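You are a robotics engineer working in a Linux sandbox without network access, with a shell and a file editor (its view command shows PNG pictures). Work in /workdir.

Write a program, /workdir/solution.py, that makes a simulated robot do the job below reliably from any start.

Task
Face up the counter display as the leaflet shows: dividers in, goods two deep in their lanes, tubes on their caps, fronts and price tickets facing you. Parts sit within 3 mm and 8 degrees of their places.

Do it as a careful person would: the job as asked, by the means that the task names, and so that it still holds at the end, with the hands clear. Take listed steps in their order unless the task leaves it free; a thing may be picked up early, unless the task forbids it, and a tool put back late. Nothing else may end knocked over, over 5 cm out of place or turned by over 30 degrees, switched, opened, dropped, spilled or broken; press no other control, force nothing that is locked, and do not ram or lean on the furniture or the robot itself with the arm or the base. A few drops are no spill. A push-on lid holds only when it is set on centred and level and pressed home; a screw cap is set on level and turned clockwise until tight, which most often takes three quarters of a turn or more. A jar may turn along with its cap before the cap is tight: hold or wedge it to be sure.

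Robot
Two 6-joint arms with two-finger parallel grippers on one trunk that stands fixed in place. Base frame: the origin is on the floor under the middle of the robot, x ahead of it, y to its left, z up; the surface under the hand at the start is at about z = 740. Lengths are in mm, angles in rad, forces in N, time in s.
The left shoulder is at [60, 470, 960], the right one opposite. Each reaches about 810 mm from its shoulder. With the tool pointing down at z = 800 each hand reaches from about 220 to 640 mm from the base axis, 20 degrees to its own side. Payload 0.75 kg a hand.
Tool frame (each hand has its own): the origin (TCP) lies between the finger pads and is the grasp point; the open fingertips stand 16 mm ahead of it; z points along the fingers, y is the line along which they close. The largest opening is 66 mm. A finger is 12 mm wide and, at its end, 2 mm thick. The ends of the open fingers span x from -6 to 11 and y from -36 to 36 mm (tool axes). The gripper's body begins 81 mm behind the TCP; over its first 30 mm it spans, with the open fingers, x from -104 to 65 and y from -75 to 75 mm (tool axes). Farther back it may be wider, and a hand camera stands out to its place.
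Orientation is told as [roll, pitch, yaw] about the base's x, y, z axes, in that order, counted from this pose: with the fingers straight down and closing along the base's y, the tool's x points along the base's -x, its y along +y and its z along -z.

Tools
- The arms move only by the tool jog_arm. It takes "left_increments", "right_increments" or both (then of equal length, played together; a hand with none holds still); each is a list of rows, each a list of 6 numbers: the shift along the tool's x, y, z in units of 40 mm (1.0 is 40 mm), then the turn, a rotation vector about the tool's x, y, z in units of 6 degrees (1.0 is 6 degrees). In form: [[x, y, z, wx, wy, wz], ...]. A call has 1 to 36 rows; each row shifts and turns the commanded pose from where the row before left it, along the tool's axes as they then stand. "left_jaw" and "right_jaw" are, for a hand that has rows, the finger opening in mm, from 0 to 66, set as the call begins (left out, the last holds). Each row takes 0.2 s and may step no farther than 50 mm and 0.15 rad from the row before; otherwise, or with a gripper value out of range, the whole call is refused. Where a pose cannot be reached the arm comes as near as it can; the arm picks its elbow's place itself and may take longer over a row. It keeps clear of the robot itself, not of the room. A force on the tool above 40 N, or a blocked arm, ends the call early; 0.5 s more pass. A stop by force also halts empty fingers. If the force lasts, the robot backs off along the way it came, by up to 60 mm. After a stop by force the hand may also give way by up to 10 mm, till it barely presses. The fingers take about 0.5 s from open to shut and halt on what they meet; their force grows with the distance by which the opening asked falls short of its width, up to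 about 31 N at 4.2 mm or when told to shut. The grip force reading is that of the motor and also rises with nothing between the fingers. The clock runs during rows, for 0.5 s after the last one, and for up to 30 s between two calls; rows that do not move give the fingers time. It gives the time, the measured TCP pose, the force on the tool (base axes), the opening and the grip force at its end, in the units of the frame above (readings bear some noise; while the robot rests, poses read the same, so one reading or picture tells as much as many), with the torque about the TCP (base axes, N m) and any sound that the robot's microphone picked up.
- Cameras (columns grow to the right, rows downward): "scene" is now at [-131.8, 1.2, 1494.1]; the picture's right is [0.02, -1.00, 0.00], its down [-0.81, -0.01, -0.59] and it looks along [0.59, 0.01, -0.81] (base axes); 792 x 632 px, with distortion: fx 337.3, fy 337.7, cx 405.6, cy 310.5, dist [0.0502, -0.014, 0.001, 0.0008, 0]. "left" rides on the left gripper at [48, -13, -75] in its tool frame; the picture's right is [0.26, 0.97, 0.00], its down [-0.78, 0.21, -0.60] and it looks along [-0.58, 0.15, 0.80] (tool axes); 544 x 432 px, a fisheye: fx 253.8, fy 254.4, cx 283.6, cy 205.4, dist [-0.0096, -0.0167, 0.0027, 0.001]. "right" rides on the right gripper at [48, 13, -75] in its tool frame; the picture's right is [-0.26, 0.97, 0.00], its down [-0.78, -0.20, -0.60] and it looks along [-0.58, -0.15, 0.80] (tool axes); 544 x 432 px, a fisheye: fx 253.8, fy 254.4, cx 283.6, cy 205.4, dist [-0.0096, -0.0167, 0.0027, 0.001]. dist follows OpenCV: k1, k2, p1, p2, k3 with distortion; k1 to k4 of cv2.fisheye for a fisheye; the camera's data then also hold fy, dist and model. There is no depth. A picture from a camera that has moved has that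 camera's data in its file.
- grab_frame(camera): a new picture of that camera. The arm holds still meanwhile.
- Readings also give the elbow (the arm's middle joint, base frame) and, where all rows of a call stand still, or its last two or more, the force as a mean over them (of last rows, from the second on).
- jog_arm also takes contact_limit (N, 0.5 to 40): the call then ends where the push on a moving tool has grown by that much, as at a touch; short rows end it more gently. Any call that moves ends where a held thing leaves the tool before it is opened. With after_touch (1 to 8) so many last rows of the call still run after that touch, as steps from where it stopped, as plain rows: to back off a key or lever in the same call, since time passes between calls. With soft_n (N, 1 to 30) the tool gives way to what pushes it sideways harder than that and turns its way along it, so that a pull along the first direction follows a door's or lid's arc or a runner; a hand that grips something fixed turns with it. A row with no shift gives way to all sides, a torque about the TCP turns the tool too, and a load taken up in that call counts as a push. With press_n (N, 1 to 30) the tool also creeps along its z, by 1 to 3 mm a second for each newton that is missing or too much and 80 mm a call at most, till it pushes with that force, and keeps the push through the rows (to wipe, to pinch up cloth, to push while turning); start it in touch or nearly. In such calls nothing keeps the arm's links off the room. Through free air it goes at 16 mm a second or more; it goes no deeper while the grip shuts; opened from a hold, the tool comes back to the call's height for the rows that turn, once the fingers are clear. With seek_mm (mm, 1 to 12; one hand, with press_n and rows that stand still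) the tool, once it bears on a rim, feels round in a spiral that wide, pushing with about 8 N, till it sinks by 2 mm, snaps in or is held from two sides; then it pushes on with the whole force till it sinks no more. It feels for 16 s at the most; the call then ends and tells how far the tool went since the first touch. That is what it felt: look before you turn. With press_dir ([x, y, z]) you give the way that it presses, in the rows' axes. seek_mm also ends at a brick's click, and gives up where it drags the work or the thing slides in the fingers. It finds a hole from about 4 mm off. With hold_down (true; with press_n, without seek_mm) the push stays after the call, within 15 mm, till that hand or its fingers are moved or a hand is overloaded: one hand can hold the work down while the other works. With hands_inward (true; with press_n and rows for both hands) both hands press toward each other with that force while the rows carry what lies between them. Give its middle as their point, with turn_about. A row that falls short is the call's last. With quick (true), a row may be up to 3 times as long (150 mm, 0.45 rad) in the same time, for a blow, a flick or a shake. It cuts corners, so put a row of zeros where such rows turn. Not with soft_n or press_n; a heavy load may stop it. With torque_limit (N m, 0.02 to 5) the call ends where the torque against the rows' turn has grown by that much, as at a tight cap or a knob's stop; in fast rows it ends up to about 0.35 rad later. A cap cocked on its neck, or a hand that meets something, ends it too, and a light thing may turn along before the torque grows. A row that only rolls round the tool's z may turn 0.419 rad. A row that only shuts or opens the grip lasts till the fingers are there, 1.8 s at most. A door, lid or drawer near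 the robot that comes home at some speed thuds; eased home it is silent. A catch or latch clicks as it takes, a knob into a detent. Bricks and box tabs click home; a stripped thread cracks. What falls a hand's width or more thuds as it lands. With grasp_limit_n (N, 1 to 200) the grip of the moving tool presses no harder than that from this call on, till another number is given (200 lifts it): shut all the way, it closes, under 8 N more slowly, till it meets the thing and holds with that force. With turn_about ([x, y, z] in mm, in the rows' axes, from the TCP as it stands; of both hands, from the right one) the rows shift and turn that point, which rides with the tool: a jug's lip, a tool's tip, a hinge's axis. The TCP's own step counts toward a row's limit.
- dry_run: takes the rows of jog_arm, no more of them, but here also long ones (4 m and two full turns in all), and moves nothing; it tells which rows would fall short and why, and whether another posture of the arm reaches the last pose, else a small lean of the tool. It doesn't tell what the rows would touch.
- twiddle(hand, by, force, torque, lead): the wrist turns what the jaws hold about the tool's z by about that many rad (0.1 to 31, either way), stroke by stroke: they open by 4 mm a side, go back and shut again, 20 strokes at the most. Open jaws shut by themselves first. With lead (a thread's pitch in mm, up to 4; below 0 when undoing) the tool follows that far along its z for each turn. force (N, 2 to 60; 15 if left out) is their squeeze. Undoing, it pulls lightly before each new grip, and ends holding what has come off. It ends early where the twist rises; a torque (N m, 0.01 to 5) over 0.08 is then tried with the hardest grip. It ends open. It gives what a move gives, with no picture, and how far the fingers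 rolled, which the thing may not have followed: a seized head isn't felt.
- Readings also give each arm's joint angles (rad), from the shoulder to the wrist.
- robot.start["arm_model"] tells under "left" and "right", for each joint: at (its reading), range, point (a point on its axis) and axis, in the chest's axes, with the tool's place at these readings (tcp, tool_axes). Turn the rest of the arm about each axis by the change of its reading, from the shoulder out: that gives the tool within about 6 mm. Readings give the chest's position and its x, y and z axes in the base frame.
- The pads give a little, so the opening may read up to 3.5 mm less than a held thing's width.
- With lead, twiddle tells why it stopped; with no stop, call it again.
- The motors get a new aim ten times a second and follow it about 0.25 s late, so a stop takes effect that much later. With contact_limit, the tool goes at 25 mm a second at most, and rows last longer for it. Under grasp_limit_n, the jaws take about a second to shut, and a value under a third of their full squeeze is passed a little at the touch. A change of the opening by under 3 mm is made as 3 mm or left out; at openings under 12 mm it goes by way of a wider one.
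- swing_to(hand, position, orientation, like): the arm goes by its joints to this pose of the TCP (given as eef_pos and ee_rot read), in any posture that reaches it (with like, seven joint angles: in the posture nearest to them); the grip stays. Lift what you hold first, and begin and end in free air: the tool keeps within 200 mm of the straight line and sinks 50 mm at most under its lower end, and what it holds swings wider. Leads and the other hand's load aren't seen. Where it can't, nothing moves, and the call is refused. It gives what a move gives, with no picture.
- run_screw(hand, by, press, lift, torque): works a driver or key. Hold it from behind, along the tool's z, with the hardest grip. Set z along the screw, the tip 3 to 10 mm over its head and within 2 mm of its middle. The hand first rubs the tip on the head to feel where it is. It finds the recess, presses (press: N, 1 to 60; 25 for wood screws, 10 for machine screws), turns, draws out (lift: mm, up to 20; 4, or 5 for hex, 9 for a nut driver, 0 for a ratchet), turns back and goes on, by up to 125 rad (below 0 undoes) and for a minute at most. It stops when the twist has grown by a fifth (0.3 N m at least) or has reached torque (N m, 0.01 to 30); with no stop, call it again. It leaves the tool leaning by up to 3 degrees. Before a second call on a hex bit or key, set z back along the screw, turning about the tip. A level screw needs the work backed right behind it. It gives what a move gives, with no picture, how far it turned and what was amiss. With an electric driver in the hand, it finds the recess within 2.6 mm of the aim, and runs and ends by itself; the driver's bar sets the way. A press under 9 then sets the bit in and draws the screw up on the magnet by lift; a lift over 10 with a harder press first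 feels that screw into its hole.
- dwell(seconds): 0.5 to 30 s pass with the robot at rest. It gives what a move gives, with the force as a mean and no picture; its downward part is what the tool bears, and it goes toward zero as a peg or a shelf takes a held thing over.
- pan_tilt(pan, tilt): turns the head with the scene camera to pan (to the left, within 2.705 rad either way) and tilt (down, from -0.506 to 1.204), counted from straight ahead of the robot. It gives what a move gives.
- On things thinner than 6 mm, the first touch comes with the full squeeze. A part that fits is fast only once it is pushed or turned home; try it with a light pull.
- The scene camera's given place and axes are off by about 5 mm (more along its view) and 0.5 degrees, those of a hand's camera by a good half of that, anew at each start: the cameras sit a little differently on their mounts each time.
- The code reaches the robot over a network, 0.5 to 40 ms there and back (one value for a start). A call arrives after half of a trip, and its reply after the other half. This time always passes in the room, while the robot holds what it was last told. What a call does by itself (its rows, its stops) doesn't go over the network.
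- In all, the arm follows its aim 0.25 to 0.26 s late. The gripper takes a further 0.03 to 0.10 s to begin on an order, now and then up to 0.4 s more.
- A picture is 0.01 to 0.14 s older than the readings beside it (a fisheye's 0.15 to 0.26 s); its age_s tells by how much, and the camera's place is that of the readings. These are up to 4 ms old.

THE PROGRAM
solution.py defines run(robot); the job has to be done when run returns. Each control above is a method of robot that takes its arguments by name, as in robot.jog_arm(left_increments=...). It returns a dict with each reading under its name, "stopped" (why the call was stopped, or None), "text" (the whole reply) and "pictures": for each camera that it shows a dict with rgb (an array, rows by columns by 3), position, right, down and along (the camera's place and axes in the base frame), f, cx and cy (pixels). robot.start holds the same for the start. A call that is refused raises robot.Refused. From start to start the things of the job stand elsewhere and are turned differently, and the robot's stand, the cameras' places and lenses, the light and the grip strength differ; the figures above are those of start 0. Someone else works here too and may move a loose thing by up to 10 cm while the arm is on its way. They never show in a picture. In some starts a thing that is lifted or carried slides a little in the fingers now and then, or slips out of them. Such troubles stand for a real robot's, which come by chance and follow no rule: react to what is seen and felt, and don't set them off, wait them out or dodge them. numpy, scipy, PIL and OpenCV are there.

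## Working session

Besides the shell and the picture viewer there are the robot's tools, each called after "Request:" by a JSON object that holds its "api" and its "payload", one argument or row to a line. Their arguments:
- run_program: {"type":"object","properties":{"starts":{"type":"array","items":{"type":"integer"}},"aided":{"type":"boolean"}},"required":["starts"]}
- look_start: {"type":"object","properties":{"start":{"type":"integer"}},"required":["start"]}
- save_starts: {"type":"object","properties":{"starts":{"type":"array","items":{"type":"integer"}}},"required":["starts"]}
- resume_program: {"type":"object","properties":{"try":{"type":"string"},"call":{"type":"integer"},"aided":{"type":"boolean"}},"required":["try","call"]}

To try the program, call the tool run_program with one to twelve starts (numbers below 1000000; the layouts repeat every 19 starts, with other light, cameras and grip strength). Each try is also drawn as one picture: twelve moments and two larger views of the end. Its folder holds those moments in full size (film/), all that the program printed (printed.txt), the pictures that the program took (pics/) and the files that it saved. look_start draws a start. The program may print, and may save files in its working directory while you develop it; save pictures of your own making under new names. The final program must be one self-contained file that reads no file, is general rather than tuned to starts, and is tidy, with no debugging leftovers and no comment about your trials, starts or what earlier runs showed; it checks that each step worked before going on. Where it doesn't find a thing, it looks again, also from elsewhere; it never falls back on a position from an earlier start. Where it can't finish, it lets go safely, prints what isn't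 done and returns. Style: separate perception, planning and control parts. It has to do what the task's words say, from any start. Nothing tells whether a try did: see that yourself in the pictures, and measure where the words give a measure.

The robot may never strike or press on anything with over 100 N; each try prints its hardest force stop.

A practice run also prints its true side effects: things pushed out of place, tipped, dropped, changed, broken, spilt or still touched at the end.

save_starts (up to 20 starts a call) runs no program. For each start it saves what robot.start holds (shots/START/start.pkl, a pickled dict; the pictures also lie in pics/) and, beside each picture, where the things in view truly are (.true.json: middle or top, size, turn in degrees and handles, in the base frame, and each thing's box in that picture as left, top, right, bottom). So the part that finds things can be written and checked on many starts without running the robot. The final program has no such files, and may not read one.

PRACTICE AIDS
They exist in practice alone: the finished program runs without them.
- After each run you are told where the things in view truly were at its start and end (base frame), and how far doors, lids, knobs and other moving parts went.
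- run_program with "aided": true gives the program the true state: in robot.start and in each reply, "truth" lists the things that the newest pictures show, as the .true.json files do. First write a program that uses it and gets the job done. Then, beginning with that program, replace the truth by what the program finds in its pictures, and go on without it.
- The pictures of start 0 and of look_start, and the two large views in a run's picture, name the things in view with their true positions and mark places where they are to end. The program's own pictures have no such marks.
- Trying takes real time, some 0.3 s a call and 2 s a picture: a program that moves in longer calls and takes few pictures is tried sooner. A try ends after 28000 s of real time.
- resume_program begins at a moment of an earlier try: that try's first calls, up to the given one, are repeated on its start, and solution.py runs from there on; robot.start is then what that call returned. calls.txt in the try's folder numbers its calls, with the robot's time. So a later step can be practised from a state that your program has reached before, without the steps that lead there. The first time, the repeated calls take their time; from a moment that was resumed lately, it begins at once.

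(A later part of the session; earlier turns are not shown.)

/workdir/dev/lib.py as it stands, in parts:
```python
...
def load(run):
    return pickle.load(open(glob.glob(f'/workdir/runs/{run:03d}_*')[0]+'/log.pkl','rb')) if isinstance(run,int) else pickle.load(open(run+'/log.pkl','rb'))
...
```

```bash
cd /workdir && cat src/g_arm.py src/h_skills.py; for f in bx.sh truth.py spy.py e5.py fake.py t2.py t3.py rec.py q.py; do echo "#### $f"; cat dev/$f; done
```

```text
# ======================================================================
# Control: one arm
# ======================================================================

SAG_PER_TORQUE = np.array([0.0, 2.85, 1.55, 11.0, 5.0, 0.0]) * 1e-3
SAG_PER_LOAD = np.array([0.0, 10.0, 8.0, 10.0, 10.0, 0.0]) * 1e-3
PLAY = np.array([3.0, 8.5, 6.0, 3.8, 3.8, 3.6]) * 1e-3
PLAY_PER_TORQUE = np.array([0.0, 1.4, 0.7, 0.0, 0.0, 0.0]) * 1e-3
SCATTER = np.array([0.7, 1.6, 1.8, 1.2, 1.5, 1.2]) * 1e-3
JOINT_SETS = np.array(list(itertools.product((0.0, 1.0), repeat=6))[1:])
MISS_WEIGHT = np.array([1.0, 1.0, 0.3, 22.0, 22.0, 40.0])
SHOULDER = np.eye(6)[1]


class Trouble(Exception):
    """A step did not work as planned."""


class Arm:
    """Moves one arm through true postures, leading its motors by their errors, sag and friction."""

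    def __init__(self, robot, sense):
        self.robot, self.sense = robot, sense
        self.hand, self.model = sense.name, sense.model
        self.drift, self.aim = np.zeros(6), None
        self.read(robot.start)

    @property
    def q(self):
        return self.sense.q

    @property
    def pose(self):
        return self.sense.body.pose

    def read(self, reply):
        turned = Rotation.from_euler("xyz", reply[f"{self.hand}_ee_rot"]).as_matrix()
        self.reading = pose(turned @ TOOL_DOWN, reply[f"{self.hand}_eef_pos"])
        self.gap = float(reply[f"{self.hand}_finger_gap"])
        q = np.delete(np.array(reply[f"{self.hand}_joint angles"], float), 2)
        weight = np.array([1, 1, 1, 120, 120, 120])[:, None]
        slope = self.model.jacobian(q) * weight
        miss = difference(self.reading, self.model.tool(q)) * weight[:, 0]
        self.sense.motors = q + np.linalg.solve(slope.T @ slope + 3000 * np.eye(6), slope.T @ miss)
        self.sense.body.shape = hand_shape(round(self.gap))
        self.sense.update()
        if reply.get("stopped"):
            self.aim = None
            raise Trouble(f"the {self.hand} arm was stopped: {reply['stopped']}")

    def sag(self, q):
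        """How far the joints rest beyond their aim in the middle of their play."""
        own, loaded = self.model.torques(q), self.model.torques(q, self.sense.payload)
        return SAG_PER_TORQUE * own + SAG_PER_LOAD * (loaded - own) + self.drift

    def play(self, q):
        """How far an aim may stray either way before friction lets the joint follow."""
        return PLAY + PLAY_PER_TORQUE * np.abs(self.model.torques(q, self.sense.payload))

    def rest(self):
        """The present aim; after a stop it is set anew where the motors are."""
        if self.aim is None:
            self.swing(self.sense.motors - self.sag(self.sense.motors))
        return self.aim

    def jog(self, aims, **options):
        """Send motor aims as rows of tool increments."""
        rows = []
        for aim in aims:
            for count in itertools.count(1):
                poses = self.model.tool(np.linspace(self.rest(), aim, count + 1))
                steps = inverse(poses[:-1]) @ poses[1:]
                steps = np.c_[steps[:, :3, 3], turn_vector(steps[:, :3, :3])]
                if np.all(np.linalg.norm(steps.reshape(-1, 2, 3), axis=2) < (48, 0.145)):
                    break
            rows += (steps / np.repeat([40, 6 * DEG], 3)).tolist()
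            self.aim = aim
        for first in range(0, len(rows), 36):
            self.read(self.robot.jog_arm(**{f"{self.hand}_increments": rows[first:first + 36]}, **options))

    def swing(self, aim):
        goal = self.model.tool(aim)
        try:
            reply = self.robot.swing_to(
                hand=self.hand, position=goal[:3, 3].tolist(), like=np.insert(aim, 2, 0).tolist(),
                orientation=Rotation.from_matrix(goal[:3, :3] @ TOOL_DOWN).as_euler("xyz").tolist())
        except self.robot.Refused as refusal:
            raise Trouble(f"the {self.hand} arm cannot go there: {refusal}") from None
        self.aim = aim
        self.read(reply)

    def follow(self, postures):
        """Pass through postures, one a row, and rest in the middle of the joints' play."""
        offset = self.rest() - self.sense.motors + self.sag(self.sense.motors)
        start, aims, way = self.sense.motors, [], np.zeros(6)
        last = start.copy()
        for q in map(self.sense.motors_for, postures):
            moves = np.abs(q - last) > 8e-4
            way[moves], last[moves] = np.sign(q - last)[moves], q[moves]
            middle = q - self.sag(q) + offset * np.exp(-np.linalg.norm(q - start) / 0.06)
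            if not aims:
                aims.append(self.aim + way * self.play(q))
            aims.append(middle + way * self.play(q))
        self.jog(aims + [aims[-1], middle])
        return np.abs(way) * (self.sense.motors - q)

    def slide(self, *poses, step=8.0):
        """Move the tool along straight lines through poses."""
        path = [self.q]
        for goal in poses:
            line = self.model.line(path[-1], goal, step)
            if line is None:
                raise Trouble(f"the {self.hand} arm cannot follow a straight line there")
            path += list(line)
        self.follow(path[1:])

    def travel(self, postures):
        """Go straight from posture to posture; a stretch with the wrist near straight is swung."""
        for goal in postures:
            start = self.q
            way = np.linspace(start, goal, 20)
            if np.abs(way[:, 4]).min() < 0.25:
                count = 1 + int(np.abs((goal - start) * JOINT_WEIGHT).max() / 0.5)
                for q in map(self.sense.motors_for, np.linspace(start, goal, count + 1)[1:]):
                    self.swing(q - self.sag(q) + np.sign(goal - start) * self.play(q))
                self.jog([q - self.sag(q)])
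                continue
            tools = self.model.tool(way)
            steps = inverse(tools[:-1]) @ tools[1:]
            count = 2 + int(max(np.linalg.norm(steps[:, :3, 3], axis=1).sum() / 35,
                                np.linalg.norm(turn_vector(steps[:, :3, :3]), axis=1).sum() / 0.11,
                                np.abs(goal - start).max() / 0.15))
            part = np.arange(1, count + 1) / count
            miss = self.follow(start + (part - np.sin(2 * np.pi * part) / 20)[:, None] * (goal - start))
            self.drift += 0.08 * np.clip(miss, -0.02, 0.02)

    def miss(self, goal, point, height=0.0):
        """How far a point of the tool is from where the goal pose has it, and what each joint does to that.

        With a height, the point is to hover that high, such that the shoulder alone would lower it there.
        """
        at = transform(self.pose, point)
        slope = self.model.jacobian(self.q, at)
        miss, mix = np.r_[transform(goal, point) - at, difference(goal, self.pose)[3:]], np.eye(6)
        if height:
            mix[:, 2] = -slope[:, 1] / slope[2, 1]
            mix[2, 2] = 1
        mix *= MISS_WEIGHT[:, None]
        return mix @ miss + height * MISS_WEIGHT * np.eye(6)[2], mix @ slope

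    def trim(self, goal, point, within, height=0.0, tries=8):
        """Edge toward a goal, each time with the few joints that promise to end nearest."""
        for _ in range(tries):
            miss, slope = self.miss(goal, point, height)
            if np.linalg.norm(miss) < within:
                break
            slopes = slope * JOINT_SETS[:, None, :]
            steps = np.linalg.solve(np.swapaxes(slopes, 1, 2) @ slopes + 300 * np.eye(6), (miss @ slopes)[..., None])[..., 0]
            left = np.sum((steps @ slope.T - miss) ** 2, 1) + np.sum((slopes * SCATTER) ** 2, (1, 2))
            step = 0.85 * steps[np.argmin(left)]
            middle = self.rest() + step
            self.jog([middle + 0.85 * np.sign(step) * self.play(self.q)] * 2 + [middle])

    def lower(self, distance, point):
        """Lower a point of the tool, or raise it, with the shoulder alone; gives how far it went."""
        before = transform(self.pose, point)
        step = -distance / self.model.jacobian(self.q, before)[2, 1] * SHOULDER
        start, lead = self.rest(), np.sign(step) * self.play(self.q)
        self.jog(list(np.linspace(start, start + step, 2 + int(abs(distance) / 3)) + lead) + [start + step + lead, start + step])
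        return before[2] - transform(self.pose, point)[2]

    def set_jaw(self, gap, **options):
        self.jog([self.rest()] * 4, **{f"{self.hand}_jaw": float(gap)}, **options)


# ======================================================================
# Control: looking, picking and placing
# ======================================================================

PARK = np.array([-0.6, -0.6, 1.9, 0.0, 1.5, 0.0])
HOVER = 4.0


class Worker:
    """Both arms with their cameras, and the scene that they work in."""

    def __init__(self, robot):
        self.robot, self.rng = robot, np.random.default_rng(0)
        self.scene = Scene()
        self.planner = Planner(self.scene, self.rng)
        self.head = HeadSense(robot.start["pictures"]["scene"], self.scene.belief)
        self.arms = {hand: Arm(robot, HandSense(hand, self.scene.belief)) for hand in SIDES}
        for hand, arm in self.arms.items():
            arm.sense.find_mount(robot.start["pictures"][hand], arm.reading)

    def held(self, arm):
        return next((thing for thing in self.scene.things if thing.carrier is arm.sense.body), None)

    def picture(self, sense):
        return View(self.robot.grab_frame(camera=sense.name)["pictures"][sense.name])

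    def look(self, arm, thing=None):
        """Take in a picture of the hand's camera; the thing, if given, has to be where it is believed to be."""
        seen = self.scene.observe(arm.sense, self.picture(arm.sense))
        if thing is not None and seen.get(thing, 0) < 0.4:
            raise Trouble(f"the {thing.kind.name} is not where it was expected")

    def go(self, arm, q):
        """Travel to a posture through free air, with the other arm out of the way."""
        for other in self.arms.values():
            if other is not arm and q is not PARK:
                self.park(other)
        thing = self.held(arm)
        load = (thing.kind.cloud, thing.local) if thing else ()
        route = Mover(arm.model, self.scene.bodies(but=[thing]), arm.gap, *load).route(arm.q, q, self.rng)
        if route is None:
            raise Trouble(f"the {arm.hand} arm finds no free way")
        arm.travel(route)

    def park(self, arm):
        if np.abs(arm.q - PARK).max() > 0.15:
            self.go(arm, PARK)

    @staticmethod
    def miss(arm, goal, point):
        """How far a point on the tool is from where the goal pose has it; turns and height count less."""
        way = np.r_[transform(goal, point) - transform(arm.pose, point), difference(goal, arm.pose)[3:]]
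        return np.linalg.norm(way * [1, 1, 0.5, 30, 30, 45])

    def settle(self, arm, goal, point=(0, 0, 0), within=0.7, tries=4):
        for _ in range(tries):
            if self.miss(arm, goal, point) < within:
                break
            arm.slide(goal)

    def pick(self, arm, hop):
        thing, grasp = hop.thing, hop.grasp

        def tool(back):
            return thing.pose @ grasp.pose @ pose(None, (0, 0, -back))
        arm.set_jaw(grasp.gap)
        self.go(arm, hop.source[OUTSIDE])
        self.look(arm, thing)
        arm.slide(tool(36))
        self.look(arm, thing)
        self.settle(arm, tool(36), within=2)
        arm.slide(tool(0))
        self.settle(arm, tool(0), within=1.2, tries=2)
        arm.set_jaw(0)
        if not grasp.width - 4.5 < arm.gap < grasp.width + 4:
            raise Trouble(f"the fingers did not close on the {thing.kind.name}")
        thing.hand_over(arm.sense.body)
        thing.place = None
        thing.nudge(np.r_[0, -transform(thing.local, grasp.pose[:3, 3])[1], 0, 0, 0, 0])
        self.scene.belief.reset(thing, 2 * FREE)
        arm.sense.payload = thing.kind.mass
        arm.slide(*stations(arm.pose, hop.lifts[0])[[ABOVE, GATE]])
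        self.look(arm, thing)

    def put(self, arm, hop):
        thing = hop.thing
        depth = hop.place.depth if hop.place else 0.0

        def tool(up):
            goal = self.scene.display.pose @ hop.goal
            return shifted(goal, up * UP) @ inverse(thing.local)
        way = arm.model.track(stations(tool(0), hop.lifts[1])[[GATE]], hop.target[GATE])
        if way is None:
            raise Trouble(f"the {thing.kind.name} sits too far askew in the fingers")
        self.go(arm, way[0])
        self.look(arm, thing)
        arm.slide(tool(hop.lifts[1]), tool(depth + 14))
        self.look(arm, thing)
        for _ in range(4):
            self.settle(arm, tool(depth + HOVER), thing.local[:3, 3], 0.7 if hop.place else 2)
            self.look(arm, thing)
            if self.miss(arm, tool(depth + HOVER), thing.local[:3, 3]) < (1.1 if hop.place else 3):
                break
        arm.slide(tool(-2), step=2, free=False)
        self.look(arm, thing)
        arm.sense.payload = 0.0
        arm.set_jaw(hop.grasp.gap)
        thing.hand_over(None)
        goal = self.scene.display.pose @ hop.goal
        thing.local = standing(*thing.pose[:2, 3], goal[2, 3], yaw_of(thing.pose))
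        thing.place = hop.place
        self.scene.belief.reset(thing, 1.5 * (FREE if depth else RESTING))
        arm.slide(arm.pose @ pose(None, (0, 0, -STANDOFF)))
        self.look(arm, thing)
#### bx.sh
#!/bin/bash
cd /workdir; cat src/*.py dev/rec.py "${@/#/dev/}" > solution.py
#### truth.py


KINDS = {k.name: k for k in (DIVIDER,) + GOODS + TICKETS}
def true_pose(t):
    return standing(*t['centre'][:2], t['foot_top_z'][0] if 'foot_top_z' in t else t['centre'][2] - t['size'][2] / 2, (t['yaw'] + 90) * DEG)
def fill_from_truth(scene, truth, rng, noise=1.0):
    b = [t for t in truth if t['name'] == 'blue price ticket'][0]['centre']
    scene.display.local = standing(b[0], 50 * round((b[1] - 42.5) / 50), 740); scene.belief.reset(scene.display, 2 * RESTING * [1, 1, 1, 1, 1, .1])
    scene.backdrop = [Body(Shape([block((460, 700), (-650, 650), (0, 400), WALL_COLOUR, False)]), pose(), scene.display)]
    for t in truth:
        if t['name'] == 'leaflet':
            pts = [(x, y, z) for x in (-210, 210) for y, z in ((-97, 0), (97, 0), (60, 265), (70, 265))]
            scene.backdrop.append(Body(Shape([Solid(pts, (250, 250, 250), False)]), standing(*t['centre'][:2], 740, t['yaw'] * DEG)))
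        elif t['name'] in KINDS:
            scene.add(KINDS[t['name']], nudged(true_pose(t), rng.normal(size=6) * RESTING * noise), 2.5 * RESTING)
#### spy.py


import time
def fm(v, k=1): return ' '.join('%5.1f' % (x * k) for x in v)
def short(b): return ''.join(w[0] for w in b.kind.name.split()) if isinstance(b, Thing) else 'D'
def describe(hop):
    g = hop.grasp.pose; z = g[:3, 2]
    return '%-18s %s -> %-16s (%4.0f %4.0f %4.0f) %s h%3.0f tilt %2.0f az %4.0f cost %.1f' % (hop.thing.kind.name, np.round(hop.thing.pose[:2, 3]), hop.place.name if hop.place else 'spot', *hop.goal[:2, 3], yaw_of(hop.goal) / DEG, hop.hand[0], g[2, 3], np.arccos(-z[2]) / DEG, np.arctan2(-g[0, 1], g[1, 1]) / DEG + 180, hop.cost)
def truth_error(robot, scene, thing):
    tr = [t for t in robot.log[-1]['reply'].get('truth', []) if t['name'] == thing.kind.name]
    if not tr: return ''
    t = min(tr, key=lambda t: np.linalg.norm(t['centre'] - thing.centre))
    return 'err %s yaw %5.1f tilt %s/%.1f' % (fm(thing.centre - t['centre']), wrap(yaw_of(thing.pose) - (t['yaw'] + 90) * DEG, thing.kind.period) / DEG, t.get('tilt'), tilt_of(thing.pose) / DEG)
def spy(robot, worker):
    scene = worker.scene; observe = scene.observe; worker.focus = None
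    def watched(sense, view, *a, **k):
        t0 = time.time(); before = sense.body.pose; seen = observe(sense, view, *a, **k); d = difference(sense.body.pose, before); f = worker.focus
        robot.note(kind='pic', hand=sense.name, camera=view.pose, gain=view.gain, tool=sense.body.pose, gap=worker.arms[sense.name].gap if sense.name in SIDES else 0, display=scene.display.pose, things=[(t.kind.name, t.pose, t.missing) for t in scene.things])
        extra = ''
        if f is not None:
            extra = truth_error(robot, scene, f) + ' at %s' % fm((inverse(scene.display.pose) @ f.pose)[:3, 3])
            if f.carrier is not None:
                e = difference(f.local, inverse(worker.grasp.pose)); extra += ' in hand %s|%s' % (fm(transform(f.local, worker.grasp.pose[:3, 3])), fm(e[3:], 1 / DEG))
        print('  #%d %s d %.1f/%.1f [%s] %s %.1fs' % (len(robot.log), sense.name[0], np.linalg.norm(d[:3]), np.linalg.norm(d[3:]) / DEG, ' '.join('%s%s%.0f' % ('*' if b is f else '', short(b), 100 * v) for b, v in seen.items() if b is f or v < .5 or b is scene.display), extra, time.time() - t0))
        return seen
    scene.observe = watched
    for name in ('pick', 'put'):
        def wrapped(arm, hop, f=getattr(worker, name), name=name):
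            worker.focus, worker.grasp = hop.thing, hop.grasp
            if name == 'pick': print('#%d t=%.0f' % (len(robot.log), arm.reply['t']), describe(hop))
            f(arm, hop)
            if name == 'pick': print('  holds: gap %.1f (width %.1f) grip %.1f' % (arm.gap, hop.grasp.width, arm.reply[arm.hand + '_grasp_force']))
            elif hop.place: print('  placed: off %.1f mm %.1f deg' % tuple(np.array(scene.offset(hop.thing, hop.place)) / [1, DEG]))
        setattr(worker, name, wrapped)
#### e5.py


def run(robot):
    robot = Recorder(robot)
    try:
        w = Worker(robot); sc = w.scene; spy(robot, w)
        fill_from_truth(sc, robot.start['truth'], w.rng)
        for a in w.arms.values(): w.park(a)
        sc.things = []; fill_from_truth(sc, robot.grab_frame(camera='scene')['truth'], w.rng); print(len(sc.things), 'things')
        for a in w.arms.values():
            for az in (0, 1.0, -1.0):
                q = w.planner.vantage(a.sense, transform(sc.display.pose, (100, 0, 30)), a.q, 330, az)
                if q is not None: w.go(a, q); w.look(a)
        for step in (1, 2, 3):
            for n in range(10):
                jobs = [(t, p) for p in PLACES if p.step == step and not any(t.place is p for t in sc.things) for t in sc.things if t.kind is p.kind and t.place is None]
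                hops = w.planner.first_hops(jobs) if jobs else []
                if not hops: break
                hop = hops[0]; a = w.arms[hop.hand]
                w.pick(a, hop); w.put(a, hop)
    except Trouble as e: print('TROUBLE', e)
    finally: robot.save()
#### fake.py
import sys, pickle, json, time, numpy as np
sys.path.insert(0,'/workdir'); import solution as S
from scipy.spatial.transform import Rotation
class Fake:
    class Refused(Exception): pass
    def __init__(s, st):
        s.start=pickle.load(open(f'/workdir/shots/{st}/start.pkl','rb')); tr={}
        for c in ('scene','left','right'):
            for t in json.load(open(f'/workdir/shots/{st}/pics/000_{c}.true.json'))['things']: tr[(t['name'],*t['centre'])]=t
        s.start['truth']=s.truth=list(tr.values()); s.K={h:S.Kinematics(h) for h in S.SIDES}
        s.q={h:np.delete(np.array(s.start[h+'_joint angles']),2) for h in S.SIDES}; s.n=0; s.t=0; s.gap={h:66. for h in S.SIDES}
    def reply(s):
        s.n+=1; r={'stopped':None,'truth':s.truth,'t':s.t}
        for h in s.q:
            T=s.K[h].tool(s.q[h]); r[h+'_eef_pos']=T[:3,3]; r[h+'_ee_rot']=Rotation.from_matrix(T[:3,:3]@S.TOOL_DOWN).as_euler('xyz'); r[h+'_joint angles']=np.insert(s.q[h],2,0); r[h+'_finger_gap']=s.gap[h] or s.width; r[h+'_grasp_force']=0
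        return r
    def swing_to(s,hand,position,orientation,like): s.q[hand]=np.delete(np.array(like),2); s.t+=1.5; return s.reply()
    def grab_frame(s,camera): return dict(s.reply(),pictures=s.start['pictures'])
    def jog_arm(s,**kw):
        for h in s.q:
            s.gap[h]=kw.get(h+'_jaw',s.gap[h])
            for row in kw.get(h+'_increments',[]):
                row=np.array(row); T=s.K[h].tool(s.q[h])@S.pose(S.turn(row[3:]*6*S.DEG),row[:3]*40); o=s.K[h].solve(T); s.q[h]=o[np.argmin(np.abs(o-s.q[h]).max(1))]; s.t+=.2
        s.t+=.5
        return s.reply()
if __name__=='__main__':
    S.SAG_PER_TORQUE*=0; S.SAG_PER_LOAD*=0; S.Scene.observe=lambda s,*a,**k:{t:1 for t in s.things}; _p=S.Worker.pick
    def pick(s,arm,hop): f.width=hop.grasp.width; _p(s,arm,hop)
    S.Worker.pick=pick; t=time.time(); f=Fake(int(sys.argv[1])); S.run(f); print(f.n,'calls',f.t,'s sim',time.time()-t,'s')
#### t2.py
exec(open('lib.py').read()); exec(open('truth.py').read())
import sys
def start_truth(st):
    tr={}
    for c in ('scene','left','right'):
        for t in json.load(open(f'/workdir/shots/{st}/pics/000_{c}.true.json'))['things']: tr[(t['name'],*t['centre'])]=t
    return list(tr.values())
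def describe(hop):
    g=hop.grasp.pose; z=g[:3,2]
    return '%-18s %s -> %-16s (%4.0f %4.0f %4.0f) %s h%3.0f tilt %2.0f cost %.1f'%(hop.thing.kind.name,np.round(hop.thing.pose[:2,3]),hop.place.name if hop.place else 'spot',*hop.goal[:2,3],yaw_of(hop.goal)/DEG,hop.hand[0],g[2,3],np.arccos(-z[2])/DEG,hop.cost)
def why(sc,pl,t,p):
    out=''
    for B in (sc.bodies(but=(t,)),[b for b in sc.bodies() if not isinstance(b,Thing) or b.place],[sc.display,sc.table]):
        out+=' | src %s tgt %s'%(pl.exit(t,B).costs.min((1,2)),np.min([e.costs.min((1,2)) for e in pl.entries(p,B)],0))
    print('     ',t.kind.name,np.round(t.pose[:2,3]),round(yaw_of(t.pose)/DEG),p.name,out)
if __name__=='__main__':
  for st in map(int,sys.argv[1:]):
    rng=np.random.default_rng(0); sc=Scene(); fill_from_truth(sc,start_truth(st),rng,0); pl=Planner(sc,rng); print('start',st,len(sc.things),sc.display.pose[:2,3]); N=0
    for step in (1,2,3):
        for n in range(14):
            t0=time.time(); jobs=[(t,p) for p in PLACES if p.step==step and not any(t.place is p for t in sc.things) for t in sc.things if t.kind is p.kind and t.place is None]
            if not jobs: break
            hops=pl.first_hops(jobs)
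            if not hops:
                print('  STUCK')
                for t,p in jobs: why(sc,pl,t,p)
                t,p=jobs[0]; t.local=sc.where(p); t.place=p; continue
            h=hops[0]; N+=1; print('  ',describe(h),'%.1fs'%(time.time()-t0),flush=True); h.thing.local=sc.display.pose@h.goal; h.thing.place=h.place
    print('hops',N)
#### t3.py
exec(open('t2.py').read().split("if __name__")[0])
rng=np.random.default_rng(0); sc=Scene(); fill_from_truth(sc,start_truth(1),rng,0); pl=Planner(sc,rng)
B=[b for b in sc.bodies() if not isinstance(b,Thing) or 'ticket' in b.kind.name]
at=sc.where(PLACES[1])
for x in (0,-25,-40):
  for z in (47,40):
    for az,t in [(0,30),(0,42),(0,48),(0,54),(0,60),(0,66),(180,-42),(180,-54),(180,-60),(180,-66),(180,-72),(180,-78)]:
        g=grasps_at((x,0,z),(az,),(t,),28,3.8)[0]; T=stations(at@g.pose,38); q,c=reach(T)
        qq=q[1]; b=np.argmax(Kinematics.slack(qq).min(-1)); 
        cl=Mover(MODELS[1],B,28).clearance(qq[b]) if np.isfinite(qq[b]).all() else None
        print(x,z,az,t,c[1],np.round(qq[b,0],2),None if cl is None else np.round(cl))
#### rec.py


class Recorder:
    def __init__(self, robot):
        self._r, self.log, self.start, self.Refused = robot, [], robot.start, robot.Refused
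        self.notes = []
    def __getattr__(self, name):
        f = getattr(self._r, name)
        def call(**kw):
            e = dict(name=name, kw=kw); self.log.append(e)
            try: e['reply'] = f(**kw)
            except self.Refused as x:
                e['refused'] = str(x); print('REFUSED', name, x); raise
            if e['reply'].get('stopped'): print('STOPPED', len(self.log), name, e['reply']['stopped'])
            return e['reply']
        return call
    def note(self, **kw):
        self.notes.append(dict(call=len(self.log), **kw))
    def save(self):
        import pickle
        pickle.dump(dict(start=self.start, log=self.log, notes=self.notes), open('log.pkl', 'wb'))
np.set_printoptions(precision=2, suppress=True, linewidth=170)
#### q.py
import sys; exec(open('/workdir/dev/lib.py').read()); exec(sys.argv[1])
```

```bash
cd /workdir && cat dev/lib.py; cat v/truth.txt | head -80; python3 -c "
import pickle
s=pickle.load(open('shots/0/start.pkl','rb'))
import pprint
pprint.pprint(s['arm_model']); print(s.keys())"
```

```text
import glob, pickle, json, time, os
for _f in sorted(glob.glob('/workdir/src/*.py')): exec(compile(open(_f).read(), _f, 'exec'))
np.set_printoptions(precision=2, suppress=True, linewidth=170)
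def load(run):
    return pickle.load(open(glob.glob(f'/workdir/runs/{run:03d}_*')[0]+'/log.pkl','rb')) if isinstance(run,int) else pickle.load(open(run+'/log.pkl','rb'))
def tile(ims,name,n=3):
    ims=list(ims)
    while len(ims)%n: ims.append(np.zeros_like(ims[0]))
    cv2.imwrite('/workdir/v/'+name,np.vstack([np.hstack(ims[i:i+n]) for i in range(0,len(ims),n)]))
def overlay(view,sets,scale=2):
    im=cv2.resize(np.clip(view.rgb[:,:,::-1]*view.gain[::-1],0,255).astype(np.uint8),None,fx=scale,fy=scale,interpolation=cv2.INTER_CUBIC)
    for e in sets:
        px=view.pixels(transform(e.body.pose,e.points))
        for i,p in enumerate(px):
            c=(0,255,255)
            if e.found is not None:
                r=abs((p-e.found[i])@e.normals[i]); c=(0,220,0) if r<1.2*e.noise[i] and e.weight[i]>.3 else (0,0,255) if e.weight[i]>.3 else (255,0,255)
            cv2.circle(im,tuple(np.rint(((p+.5)*scale-.5)*8).astype(int)),8,c,-1,cv2.LINE_AA,3)
    return im
def show(view,tracked,bodies,scale=2,reach=2):
    sets=[expected_edges(view,b,bodies) for b in tracked]
    for e in sets: match_edges(view,e,reach*e.noise)
    return overlay(view,sets,scale)
def read_pose(r,h): return pose(Rotation.from_euler('xyz',r[h+'_ee_rot']).as_matrix()@TOOL_DOWN,r[h+'_eef_pos'])
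def upright(view,at,fov=60,size=(260,400),im=None):
    eye=view.pose[:3,3]; z=unit(np.array(at)-eye); x=unit(np.cross(z,UP)); y=np.cross(z,x); f=size[1]/2/np.tan(fov*DEG/2)
    u,v=np.meshgrid(np.arange(size[0])-size[0]/2,np.arange(size[1])-size[1]/2)
    px=view.pixels(eye+u[...,None]*x+v[...,None]*y+f*z)
    return np.clip(view.sample(px)[:,:,::-1],0,255).astype(np.uint8).copy()
fm=lambda v,k=1:' '.join('%6.1f'%(x*k) for x in v)
exec(open('/workdir/dev/truth.py').read())
def replay(L,call):
    n=[n for n in L['notes'] if n['kind']=='pic' and n['call']==call][0]
    v=View(L['log'][call-1]['reply']['pictures'][n['hand']]); v.pose=n['camera']; v.gain=n['gain']
    B=[Body(DISPLAY,n['display'])]+[Body(KINDS[k].shape,p) for k,p,m in n['things'] if not m]
    al=B+[Body(TABLE,n['display'])]+([Body(hand_shape(round(n['gap'])),n['tool'])] if n['hand']!='scene' else [])
    return v,B,al
def pics(run,calls,n=3,scale=1,name='a.png',dots=True):
    L=load(run); ims=[]
    for c in calls:
        v,B,al=replay(L,c); im=show(v,B if dots else [],al,scale); im=cv2.resize(im,(int(544*scale),int(432*scale))); cv2.putText(im,str(c),(4,22),0,.7,(0,255,255),2); ims.append(im)
    tile(ims,name,n)
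def calls(run,a,b):
    L=load(run)
    for i in range(a,b+1):
        e=L['log'][i-1]; r=e.get('reply',{}); h=e['kw'].get('hand') or e['kw'].get('camera') or [k for k in e['kw'] if 'incr' in k][0].split('_')[0]
        if e['name']=='grab_frame': print(i,'pic'); continue
        if not r: print(i,e); continue
        print(i,e['name'][:5],h[0],len(e['kw'].get(h+'_increments',[])),e['kw'].get(h+'_jaw',''),'pos',fm(r[h+'_eef_pos']),'rot',fm(r[h+'_ee_rot'],57.3),'F',fm(r[h+'_force']),'gap',r[h+'_finger_gap'],r[h+'_grasp_force'],r['stopped'] or '',r.get('sound',''))
def truth_at(L,call):
    tr=[]
    for e in L['log'][:call][::-1]:
        if 'reply' in e and e['name']=='grab_frame': return e['reply']['truth']
def single(L,call,name,near,spread=3,fix=None):
    v,B,al=replay(L,call); D=B[0]; b=min([b for b in B if b.shape is KINDS[name].shape],key=lambda b:np.linalg.norm((inverse(D.pose)@b.pose)[:2,3]-near[:2]))
    c0=v.pose; b0=D.pose@standing(*near); hand=al[-1]; m=inverse(c0)@hand.pose
    if fix: fix(B)
    def place(x): v.pose=nudged(c0,x[:6]); hand.local=v.pose@m; b.local=nudged(b0,x[6:])
    f=align([(v,[D,b],al)],place,np.diag(np.r_[1.5,1.5,1.5,.005,.005,.005,RESTING*spread]**2),0,(2,1,.4,0,0))
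    return f,v,b,D,al
def plot(series,size=(320,260),title=''):
    im=np.full((size[1],size[0],3),255,np.uint8); P=np.vstack([np.c_[x,y] for x,y in series]); lo,hi=P.min(0),P.max(0); sp=np.maximum(hi-lo,1e-6); lo=lo-.08*sp; sp=sp*1.16
    to=lambda p:np.rint(np.c_[(p[:,0]-lo[0])/sp[0]*size[0],size[1]-(p[:,1]-lo[1])/sp[1]*size[1]]).astype(np.int32)
    for k in (0,1):
        st=10**np.floor(np.log10(sp[k]/3)); st*=[1,2,5][int(np.searchsorted([2,5],sp[k]/3/st))]
        for v in np.arange(np.ceil(lo[k]/st),(lo[k]+sp[k])/st)*st:
            p=np.array([lo,lo+sp]); p[:,k]=v; a,b=to(p); cv2.line(im,tuple(a),tuple(b),(220,220,220)); cv2.putText(im,'%g'%round(v,4),(int(a[0])+1,int(a[1])-2),0,.35,(90,90,90))
    for (x,y),c in zip(series,[(200,0,0),(0,0,220),(0,150,0),(0,140,220),(160,0,160),(0,0,0)]*5):
        p=to(np.c_[x,y]); cv2.polylines(im,[p],False,c,1,cv2.LINE_AA)
        for q in p: cv2.circle(im,tuple(q),2,c,-1)
    cv2.putText(im,title,(60,14),0,.5,(0,0,0)); cv2.rectangle(im,(0,0),size,(0,0,0)); return im
--- 0
   blue price ticket [408.0, -8.0, 770.0] [70.0, 5.0, 52.0] -90.0 0 
   green price ticket [408.0, -93.0, 770.0] [70.0, 5.0, 52.0] -90.0 0 
   green serum box [591.0, -327.0, 807.0] [50.0, 44.0, 135.0] -168.0 0 
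   green serum box [612.0, 288.0, 807.0] [50.0, 44.0, 135.0] 22.0 0 
   lane divider [328.0, -76.0, 767.0] [16.0, 110.0, 55.0] 135.0 0 
   lane divider [340.0, 142.0, 767.0] [16.0, 110.0, 55.0] -6.0 0 
   lane divider [402.0, -354.0, 767.0] [16.0, 110.0, 55.0] -23.0 0 
   navy tube [384.0, 434.0, 840.0] [70.0, 47.0, 200.0] -134.0 0 
   navy tube [506.0, -303.0, 840.0] [70.0, 47.0, 200.0] -92.0 0 
   orange price ticket [408.0, -178.0, 770.0] [70.0, 5.0, 52.0] -90.0 0 
   orange tube [466.0, 238.0, 835.0] [67.0, 47.0, 190.0] 28.0 0 
   orange tube [606.0, -459.0, 835.0] [67.0, 47.0, 190.0] -111.0 0 
   white price ticket [408.0, 77.0, 770.0] [70.0, 5.0, 52.0] -90.0 0 
   white tube [346.0, 316.0, 825.0] [66.0, 47.0, 170.0] -166.0 0 
   white tube [499.0, -456.0, 825.0] [66.0, 47.0, 170.0] 97.0 0 
--- 1
   blue price ticket [408.0, 43.0, 770.0] [70.0, 5.0, 52.0] -90.0 0 
   green price ticket [408.0, -42.0, 770.0] [70.0, 5.0, 52.0] -90.0 0 
   green serum box [350.0, 395.0, 807.0] [50.0, 44.0, 135.0] 176.0 0 
   green serum box [681.0, -467.0, 807.0] [50.0, 44.0, 135.0] 57.0 0 
   lane divider [330.0, 83.0, 767.0] [16.0, 110.0, 55.0] 26.0 0 
   lane divider [346.0, -231.0, 767.0] [16.0, 110.0, 55.0] 100.0 0 
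   lane divider [450.0, -35.0, 767.0] [16.0, 110.0, 55.0] 174.0 0 
   navy tube [447.0, 462.0, 840.0] [70.0, 47.0, 200.0] 155.0 0 
   navy tube [520.0, -287.0, 840.0] [70.0, 47.0, 200.0] -144.0 0 
   orange price ticket [408.0, -127.0, 770.0] [70.0, 5.0, 52.0] -90.0 0 
   orange tube [614.0, 401.0, 835.0] [67.0, 47.0, 190.0] 157.0 0 
   orange tube [713.0, -161.0, 835.0] [67.0, 47.0, 190.0] 104.0 0 
   white price ticket [408.0, 128.0, 770.0] [70.0, 5.0, 52.0] -90.0 0 
   white tube [337.0, -67.0, 825.0] [66.0, 47.0, 170.0] -136.0 0 
   white tube [432.0, 263.0, 825.0] [66.0, 47.0, 170.0] -160.0 0 
--- 2
   blue price ticket [358.0, -107.0, 770.0] [70.0, 5.0, 52.0] -90.0 0 
   green price ticket [358.0, -192.0, 770.0] [70.0, 5.0, 52.0] -90.0 0 
   green serum box [465.0, -403.0, 807.0] [50.0, 44.0, 135.0] -104.0 0 
   green serum box [671.0, 195.0, 807.0] [50.0, 44.0, 135.0] -48.0 0 
   lane divider [307.0, -414.0, 767.0] [16.0, 110.0, 55.0] 69.0 0 
   lane divider [401.0, -83.0, 767.0] [16.0, 110.0, 55.0] -160.0 0 
   lane divider [436.0, 228.0, 767.0] [16.0, 110.0, 55.0] -149.0 0 
   navy tube [311.0, 129.0, 840.0] [70.0, 47.0, 200.0] -23.0 0 
   navy tube [586.0, -344.0, 840.0] [70.0, 47.0, 200.0] -131.0 0 
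   orange price ticket [358.0, -277.0, 770.0] [70.0, 5.0, 52.0] -90.0 0 
   orange tube [423.0, -591.0, 835.0] [67.0, 47.0, 190.0] 34.0 0 
   orange tube [488.0, 102.0, 835.0] [67.0, 47.0, 190.0] -68.0 0 
   white price ticket [358.0, -22.0, 770.0] [70.0, 5.0, 52.0] -90.0 0 
   white tube [413.0, 346.0, 825.0] [66.0, 47.0, 170.0] 69.0 0 
   white tube [551.0, -432.0, 825.0] [66.0, 47.0, 170.0] -8.0 0 
--- 3
   blue price ticket [358.0, 143.0, 770.0] [70.0, 5.0, 52.0] -90.0 0 
   green price ticket [358.0, 58.0, 770.0] [70.0, 5.0, 52.0] -90.0 0 
   green serum box [426.0, -256.0, 807.0] [50.0, 44.0, 135.0] -117.0 0 
   green serum box [451.0, 503.0, 807.0] [50.0, 44.0, 135.0] -103.0 0 
   lane divider [300.0, 331.0, 767.0] [16.0, 110.0, 55.0] 133.0 0 
   lane divider [327.0, -159.0, 767.0] [16.0, 110.0, 55.0] 15.0 0 
   lane divider [398.0, 132.0, 767.0] [16.0, 110.0, 55.0] 0.0 0 
   navy tube [402.0, 321.0, 840.0] [70.0, 47.0, 200.0] -87.0 0 
   navy tube [546.0, -304.0, 840.0] [70.0, 47.0, 200.0] 123.0 0 
   orange price ticket [358.0, -27.0, 770.0] [70.0, 5.0, 52.0] -90.0 0 
   orange tube [289.0, 432.0, 835.0] [67.0, 47.0, 190.0] -45.0 0 
   orange tube [661.0, -116.0, 835.0] [67.0, 47.0, 190.0] 108.0 0 
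   white price ticket [358.0, 228.0, 770.0] [70.0, 5.0, 52.0] -90.0 0 
   white tube [366.0, -420.0, 825.0] [66.0, 47.0, 170.0] -25.0 0 
   white tube [637.0, 301.0, 825.0] [66.0, 47.0, 170.0] 97.0 0 
--- 4
   blue price ticket [358.0, 142.0, 770.0] [70.0, 5.0, 52.0] -90.0 0 
   green price ticket [358.0, 57.0, 770.0] [70.0, 5.0, 52.0] -90.0 0 
   green serum box [378.0, -295.0, 807.0] [50.0, 44.0, 135.0] -90.0 0 
   green serum box [390.0, 609.0, 807.0] [50.0, 44.0, 135.0] 43.0 0 
   lane divider [276.0, 94.0, 767.0] [16.0, 110.0, 55.0] 12.0 0 
   lane divider [306.0, -191.0, 767.0] [16.0, 110.0, 55.0] -63.0 0 
   lane divider [403.0, 158.0, 767.0] [16.0, 110.0, 55.0] -19.0 0 
   navy tube [402.0, 346.0, 840.0] [70.0, 47.0, 200.0] 76.0 0 
   navy tube [593.0, -164.0, 840.0] [70.0, 47.0, 200.0] -84.0 0 
   orange price ticket [358.0, -28.0, 770.0] [70.0, 5.0, 52.0] -90.0 0 
   orange tube [405.0, 484.0, 835.0] [67.0, 47.0, 190.0] -67.0 0 
   orange tube [473.0, -146.0, 835.0] [67.0, 47.0, 190.0] 2.0 0 
   white price ticket [358.0, 227.0, 770.0] [70.0, 5.0, 52.0] -90.0 0 
   white tube [549.0, 372.0, 825.0] [66.0, 47.0, 170.0] -27.0 0 
   white tube [625.0, 0.0, 825.0] [66.0, 47.0, 170.0] 143.0 0 
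{'left': {'at': [0.89989, 0.26529, 0.0, 1.31336, 0.00105, 1.57621, 0.89815],
          'axis': [[0.0, 0.0, -1.0],
                   [0.7832, 0.6217, 0.0],
                   [0.0, 0.0, 0.0],
                   [0.7832, 0.6217, 0.0],
                   [-0.6217, 0.7832, 0.0079],
                   [0.7832, 0.6217, -0.001],
                   [0.009, -0.0097, 0.9999]],
          'point': [[60.0, 470.0, -48.0],
                    [60.0, 470.0, 0.0],
                    [60.0, 470.0, 0.0],
                    [144.6, 363.4, 273.9],
                    [269.0, 206.8, 272.3],
                    [331.1, 128.4, 271.5],
                    [330.2, 129.5, 166.8]],
          'range': [[-3.05433, 3.05433],
                    [-1.81514, 1.22173],
                    [0.0, 0.0],
                    [0.03491, 3.10669],
                    [-3.05433, 3.05433],
                    [-1.8326, 2.19911],
                    [-3.05433, 3.05433]],
          'slides': [False, False, False, False, False, False, False],
          'tcp': [329.4, 130.4, 71.8],
          'tool_axes': [[-1.0, 0.0009, 0.0082],
                        [0.001, 1.0, 0.0097],
                        [-0.0082, 0.0097, -0.9999]]},
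 'right': {'at': [0.91333, 0.33353, 0.0, 1.15925, -0.00035, 1.66208, 0.91193],
           'axis': [[0.0, 0.0, 1.0],
                    [-0.7915, 0.6111, 0.0],
                    [0.0, 0.0, 0.0],
                    [-0.7915, 0.6111, 0.0],
                    [0.6093, 0.7891, 0.078],
                    [-0.7915, 0.6111, -0.0004],
                    [-0.0078, -0.0107, -0.9999]],
           'point': [[60.0, -470.0, -48.1],
                     [60.0, -470.0, 0.0],
                     [60.0, -470.0, 0.0],
                     [154.4, -347.7, 264.0],
                     [276.3, -189.9, 279.6],
                     [337.2, -111.0, 287.4],
                     [336.4, -112.1, 182.6]],
           'range': [[-3.05433, 3.05433],
                     [-1.81514, 1.22173],
                     [0.0, 0.0],
                     [0.03491, 3.10669],
                     [-3.05433, 3.05433],
                     [-1.8326, 2.19911],
                     [-3.05433, 3.05433]],
           'slides': [False, False, False, False, False, False, False],
           'tcp': [335.7, -113.1, 87.6],
           'tool_axes': [[-1.0, -0.0005, 0.007],
                         [-0.0005, 0.9999, -0.0107],
                         [-0.007, -0.0107, -0.9999]]}}
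dict_keys(['stopped', 'text', 't', 'left_eef_pos', 'left_ee_rot', 'left_force', 'left_moment', 'left_finger_gap', 'left_grasp_force', 'left_joint angles', 'left_elbow', 'right_eef_pos', 'right_ee_rot', 'right_force', 'right_moment', 'right_finger_gap', 'right_grasp_force', 'right_joint angles', 'right_elbow', 'chest position', 'chest axes', 'head pan, tilt', 'pictures', 'arm_model'])
```

View /workdir/start0/pics/000_scene.png

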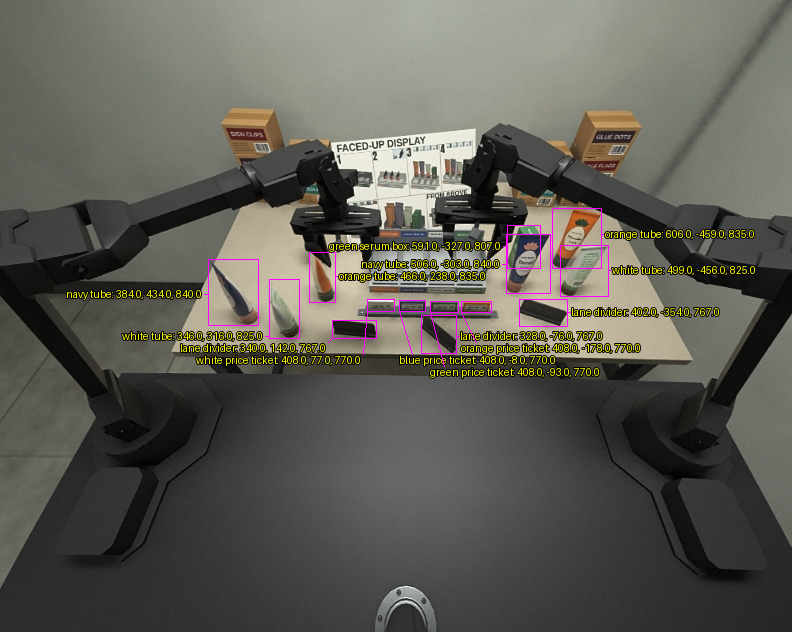

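```bash
cd /workdir && ls runs runs/007*/ runs/007*/film; cat runs/007*/printed.txt | cut -c1-200 | head -90
```

```text
runs:
002_start11
003_start7
004_start18
005_start0
006_start2
007_start2
008_start2
009_start2
010_start2

runs/007_start2/:
calls.txt
film
film.png
log.pkl
pics
printed.txt
solution.py

runs/007_start2/film:
00_0s.png
01_17s.png
02_41s.png
03_59s.png
04_79s.png
05_96s.png
06_127s.png
07_150s.png
08_180s.png
09_219s.png
10_262s.png
11_305s.png
15 things
  #7 l d 5.1/2.0 [D87]  0.6s
  #9 l d 0.8/0.1 [D84]  0.6s
  #12 r d 6.4/4.3 [D83]  0.4s
  #14 r d 1.5/0.4 [D83]  0.4s
  #16 r d 3.3/0.5 [D88]  0.6s
#16 t=38 lane divider       [ 307. -415.] -> groove 3         ( 167  -80  180) r h 47 tilt  0 az    0 cost 1.3
  #19 r d 1.0/0.1 [D88 *ld89] err  -0.4  -1.3   0.5 yaw  -0.2 tilt 0/0.0 at -50.9 -265.4   0.0 0.2s
  #21 r d 0.6/0.1 [D94 *ld84] err  -0.4  -1.4   0.5 yaw  -0.1 tilt 0/0.0 at -50.9 -265.6   0.0 0.1s
  #26 r d 0.4/0.1 [D88 *ld90] err  -0.6  -1.7   1.4 yaw   0.4 tilt 0/0.6 at -52.3 -264.0  81.0 in hand   0.3   0.0  -0.7|  0.5   0.5   0.1 0.2s
  holds: gap 3.0 (width 3.8) grip 21.9
  #29 r d 1.5/0.1 [D90 *ld84] err   0.7  -0.6   1.3 yaw  -0.2 tilt 0/0.3 at 168.2 -79.9 109.8 in hand   0.2   0.0  -0.9|  0.6   0.8   0.2 0.4s
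  #31 r d 0.3/0.0 [D82 *ld69] err   0.1  -0.4   0.9 yaw   0.0 tilt 1/0.1 at 165.8 -78.6  45.5 in hand   0.2   0.0  -1.1|  0.6   0.9   0.2 0.4s
  #36 r d 1.0/0.2 [D78 *ld65] err   0.4   0.6   2.6 yaw   0.1 tilt 1/0.4 at 167.3 -78.5  36.2 in hand   0.2   0.0  -1.1|  0.6   1.0   0.2 0.3s
  #40 r d 0.6/0.1 [D77 *ld57] err  -0.0   0.4   1.4 yaw  -0.2 tilt 1/0.2 at 166.6 -79.8  32.9 in hand   0.1   0.0  -1.1|  0.6   1.2   0.3 0.4s
  #42 r d 0.2/0.1 [D79 *ld44] err   0.3   0.2   1.8 yaw   0.1 tilt 0/0.1 at 168.1 -80.0  21.3 in hand   0.1   0.1  -1.2|  0.6   1.2   0.2 0.4s
  #45 r d 0.1/0.1 [D91 *ld51] err  -0.8   2.0   0.6 yaw  -0.0 tilt 0/0.3 at 167.0 -78.1  20.1 0.4s
  placed: off 2.0 mm 0.3 deg
#45 t=84 lane divider       [400. -83.] -> groove 2         ( 167    0  180) r h 47 tilt 30 az  180 cost 1.8
  #48 r d 0.9/0.2 [D84 *ld91] err  -0.7  -0.1   0.5 yaw   0.1 tilt 0/0.0 at  42.9  66.9  -0.0 0.7s
  #50 r d 0.8/0.2 [D57 *ld89] err  -0.7   0.0   0.5 yaw   0.1 tilt 0/0.0 at  43.0  67.0  -0.0 0.4s
  #54 r d 1.0/0.2 [D83 *ld89] err  -0.2   0.5  -0.4 yaw   0.2 tilt 0/0.6 at  52.8  42.5  73.0 in hand  -0.5  -0.4  -0.0| -0.4  -0.1  -0.3 0.4s
  holds: gap 3.0 (width 3.8) grip 22.4
  #58 r d 1.0/0.2 [D91 *ld89] err   1.0   0.6   0.2 yaw   0.6 tilt 0/0.7 at 139.4   0.5  98.7 in hand  -0.5  -0.3   0.2| -0.2  -0.2  -0.3 0.6s
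  #60 r d 1.1/0.2 [D89 *ld83 ot45] err   2.2  -1.1  -1.1 yaw  -0.0 tilt 1/0.1 at 167.9  -2.1  44.4 in hand  -0.5  -0.3   0.2| -0.2  -0.2  -0.4 0.5s
  #63 r d 0.8/0.2 [D90 *ld68 ot41] err   0.6  -0.4  -1.2 yaw  -0.2 tilt 1/0.4 at 166.2   0.6  33.3 in hand  -0.5  -0.3   0.4| -0.2  -0.2  -0.4 0.5s
  #65 r d 0.4/0.1 [D90 *ld47 ot44] err   1.7  -0.4  -2.9 yaw   0.3 tilt 5/0.4 at 168.6   0.6  22.6 in hand  -0.5  -0.2   0.3| -0.2  -0.2  -0.3 0.5s
  #68 r d 1.3/0.2 [D91 *ld51] err   2.5  -2.1  -4.5 yaw   0.1 tilt 5/0.1 at 169.2  -1.4  20.0 0.6s
  placed: off 2.6 mm 0.1 deg
#68 t=27 lane divider       [436. 230.] -> spot             ( -65   64  -69) l h 47 tilt 20 az  180 cost 10.1
  #74 l d 2.3/0.5 [D69 *ld94 ot50] err   0.2   2.0   0.5 yaw   0.0 tilt 0/0.0 at  79.4 379.6  -0.1 0.2s
  #76 l d 0.7/0.2 [D65 *ld94 ot41] err   0.2   2.3   0.5 yaw  -0.0 tilt 0/0.0 at  79.3 379.9  -0.1 0.3s
  #80 l d 0.9/0.1 [D96 *ld91] err  -0.1   2.4   1.2 yaw  -0.0 tilt 0/0.4 at  71.8 397.3  76.6 in hand  -0.1   0.1  -0.0| -0.3   0.3  -0.0 0.3s
  holds: gap 3.0 (width 3.8) grip 21.9
  #83 l d 2.7/0.4 [D94 *ld90] err  -0.7   1.1   2.0 yaw   0.2 tilt 1/0.6 at -72.9  77.6  80.5 in hand  -0.2  -0.0  -0.2| -0.4   0.3   0.0 0.3s
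  #85 l d 2.2/0.3 [D94 *ld91] err  -1.6   1.2   0.1 yaw   0.1 tilt 0/0.4 at -65.1  65.1  11.6 in hand  -0.1  -0.0  -0.3| -0.4   0.2   0.0 0.3s
  #87 l d 1.3/0.2 [D95 *ld85] err  -0.7   0.6   1.3 yaw   0.1 tilt 0/0.1 at -64.0  63.4   4.8 in hand  -0.1  -0.0  -0.4| -0.5   0.2   0.1 0.3s
  #89 l d 0.2/0.0 [D95 *ld84] err  -1.1   0.9   1.6 yaw   0.1 tilt 0/0.3 at -64.4  62.5   1.2 in hand  -0.2   0.0  -0.4| -0.5   0.4   0.1 0.3s
  #92 l d 0.6/0.1 [D90 *ld95] err  -0.9   0.5   0.5 yaw   0.1 tilt 0/0.0 at -64.2  62.1   0.0 0.4s
#92 t=143 lane divider       [293. -88.] -> groove 1         ( 167   80  180) r h 47 tilt 30 az  180 cost 1.4
  #96 r d 1.3/0.4 [D80 *ld95 gpt36] err  -0.9   0.4   0.5 yaw   0.1 tilt 0/0.0 at -64.3  62.1   0.0 0.5s
  #98 r d 1.1/0.1 [D74 *ld91] err  -1.0   0.5   0.5 yaw   0.0 tilt 0/0.0 at -64.3  62.2   0.0 0.3s
  #104 r d 0.5/0.1 [D94 *ld97] err  -0.3   0.5   0.8 yaw   0.2 tilt 0/0.2 at -55.5  37.2  73.3 in hand  -1.1  -0.2   0.3| -0.0  -0.1  -0.1 0.4s
  holds: gap 3.0 (width 3.8) grip 21.9
  #108 r d 0.8/0.2 [D91 *ld93] err   0.5   0.4  -0.5 yaw   0.1 tilt 1/0.1 at 142.3  80.1 103.0 in hand  -1.2  -0.3   0.6| -0.1  -0.1  -0.2 0.5s
  #110 r d 0.4/0.1 [D89 *ld72 ot45] err   0.8   0.3  -1.0 yaw   0.4 tilt 1/0.2 at 167.6  79.1  44.5 in hand  -1.3  -0.3   0.7| -0.1  -0.1  -0.2 0.4s
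  #115 r d 0.3/0.1 [D90 *ld63 ot42] err   0.6   0.5  -0.6 yaw   0.2 tilt 0/0.3 at 166.0  80.3  33.8 in hand  -1.2  -0.3   0.8| -0.1  -0.2  -0.2 0.4s
  #117 r d 0.1/0.0 [D91 *ld46 ld47 ot42] err   1.8   0.6  -1.6 yaw   0.1 tilt 5/0.7 at 169.8  80.4  22.9 in hand  -1.2  -0.2   0.7| -0.1  -0.2  -0.1 0.4s
  #120 r d 0.5/0.1 [D91 *ld47] err   2.6  -1.2  -4.6 yaw   0.0 tilt 5/1.0 at 170.2  78.9  19.9 0.5s
  placed: off 3.4 mm 1.0 deg
#120 t=237 green serum box    [ 465. -404.] -> back of lane 4   ( 194 -120    0) r h116 tilt 25 az  360 cost 1.1
  #123 r d 1.8/0.3 [D84 ld41 ld25 ld35 wt46 *gsb92] err   0.9  -1.0   0.5 yaw   0.3 tilt 0/0.0 at 108.3 -254.4   0.0 0.7s
  #125 r d 0.4/0.1 [D87 ld49 ld31 ld35 wt46 *gsb93] err   1.0  -1.0   0.5 yaw   0.2 tilt 0/0.0 at 108.4 -254.4   0.0 0.7s
  #132 r d 0.8/0.2 [D82 ld45 ld24 ld39 wt46 *gsb92] err   0.8  -1.9   0.6 yaw   0.3 tilt 0/0.8 at  86.6 -249.0  74.1 in hand   0.4  -0.3  -0.1| -0.6   0.1  -0.4 0.7s
  holds: gap 48.8 (width 50.0) grip 21.8
  #135 r d 1.1/0.2 [D78 ld35 *gsb87] err   1.5  -0.4   0.7 yaw   0.1 tilt 1/0.5 at 176.5 -117.6 135.2 in hand   0.3  -0.3  -0.0| -0.7  -0.1  -0.5 0.7s
  #137 r d 0.5/0.2 [D80 ld44 *gsb62] err   0.7  -1.4   0.0 yaw  -0.1 tilt 0/0.2 at 194.9 -122.0  44.5 in hand   0.3  -0.4   0.0| -0.8  -0.3  -0.6 0.9s
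  #140 r d 0.3/0.0 [D82 ld48 ld29 *gsb69] err   0.8  -0.7  -0.7 yaw   0.0 tilt 1/0.1 at 194.1 -120.1  33.8 in hand   0.3  -0.3  -0.0| -0.8  -0.4  -0.6 1.4s
  #142 r d 0.1/0.1 [D82 ld39 *gsb81] err   1.4  -1.2  -0.7 yaw   0.4 tilt 1/0.2 at 196.0 -119.8  29.7 in hand   0.5  -0.2  -0.0| -0.9  -0.6  -0.6 0.9s
  #145 r d 0.2/0.0 [D84 ld33 ld48 *gsb79] err   1.5  -0.9   0.5 yaw   0.4 tilt 0/0.0 at 195.9 -118.2  30.0 1.1s
  placed: off 2.3 mm 0.4 deg
#145 t=281 navy tube          [ 588. -346.] -> back of lane 2   ( 194   40    0) r h194 tilt 50 az   90 cost 1.5
  #149 r d 1.1/0.3 [D77 ld40 ld21 *nt70] err   2.2  -1.7  -0.0 yaw   0.1 tilt 0/0.0 at 230.6 -196.0  -0.1 0.7s
  #151 r d 0.6/0.1 [D72 ld41 ld23 *nt76 wt14] err   2.3  -1.7  -0.0 yaw   0.1 tilt 0/0.0 at 230.6 -196.1  -0.1 0.6s
TROUBLE the fingers did not close on the navy tube
```

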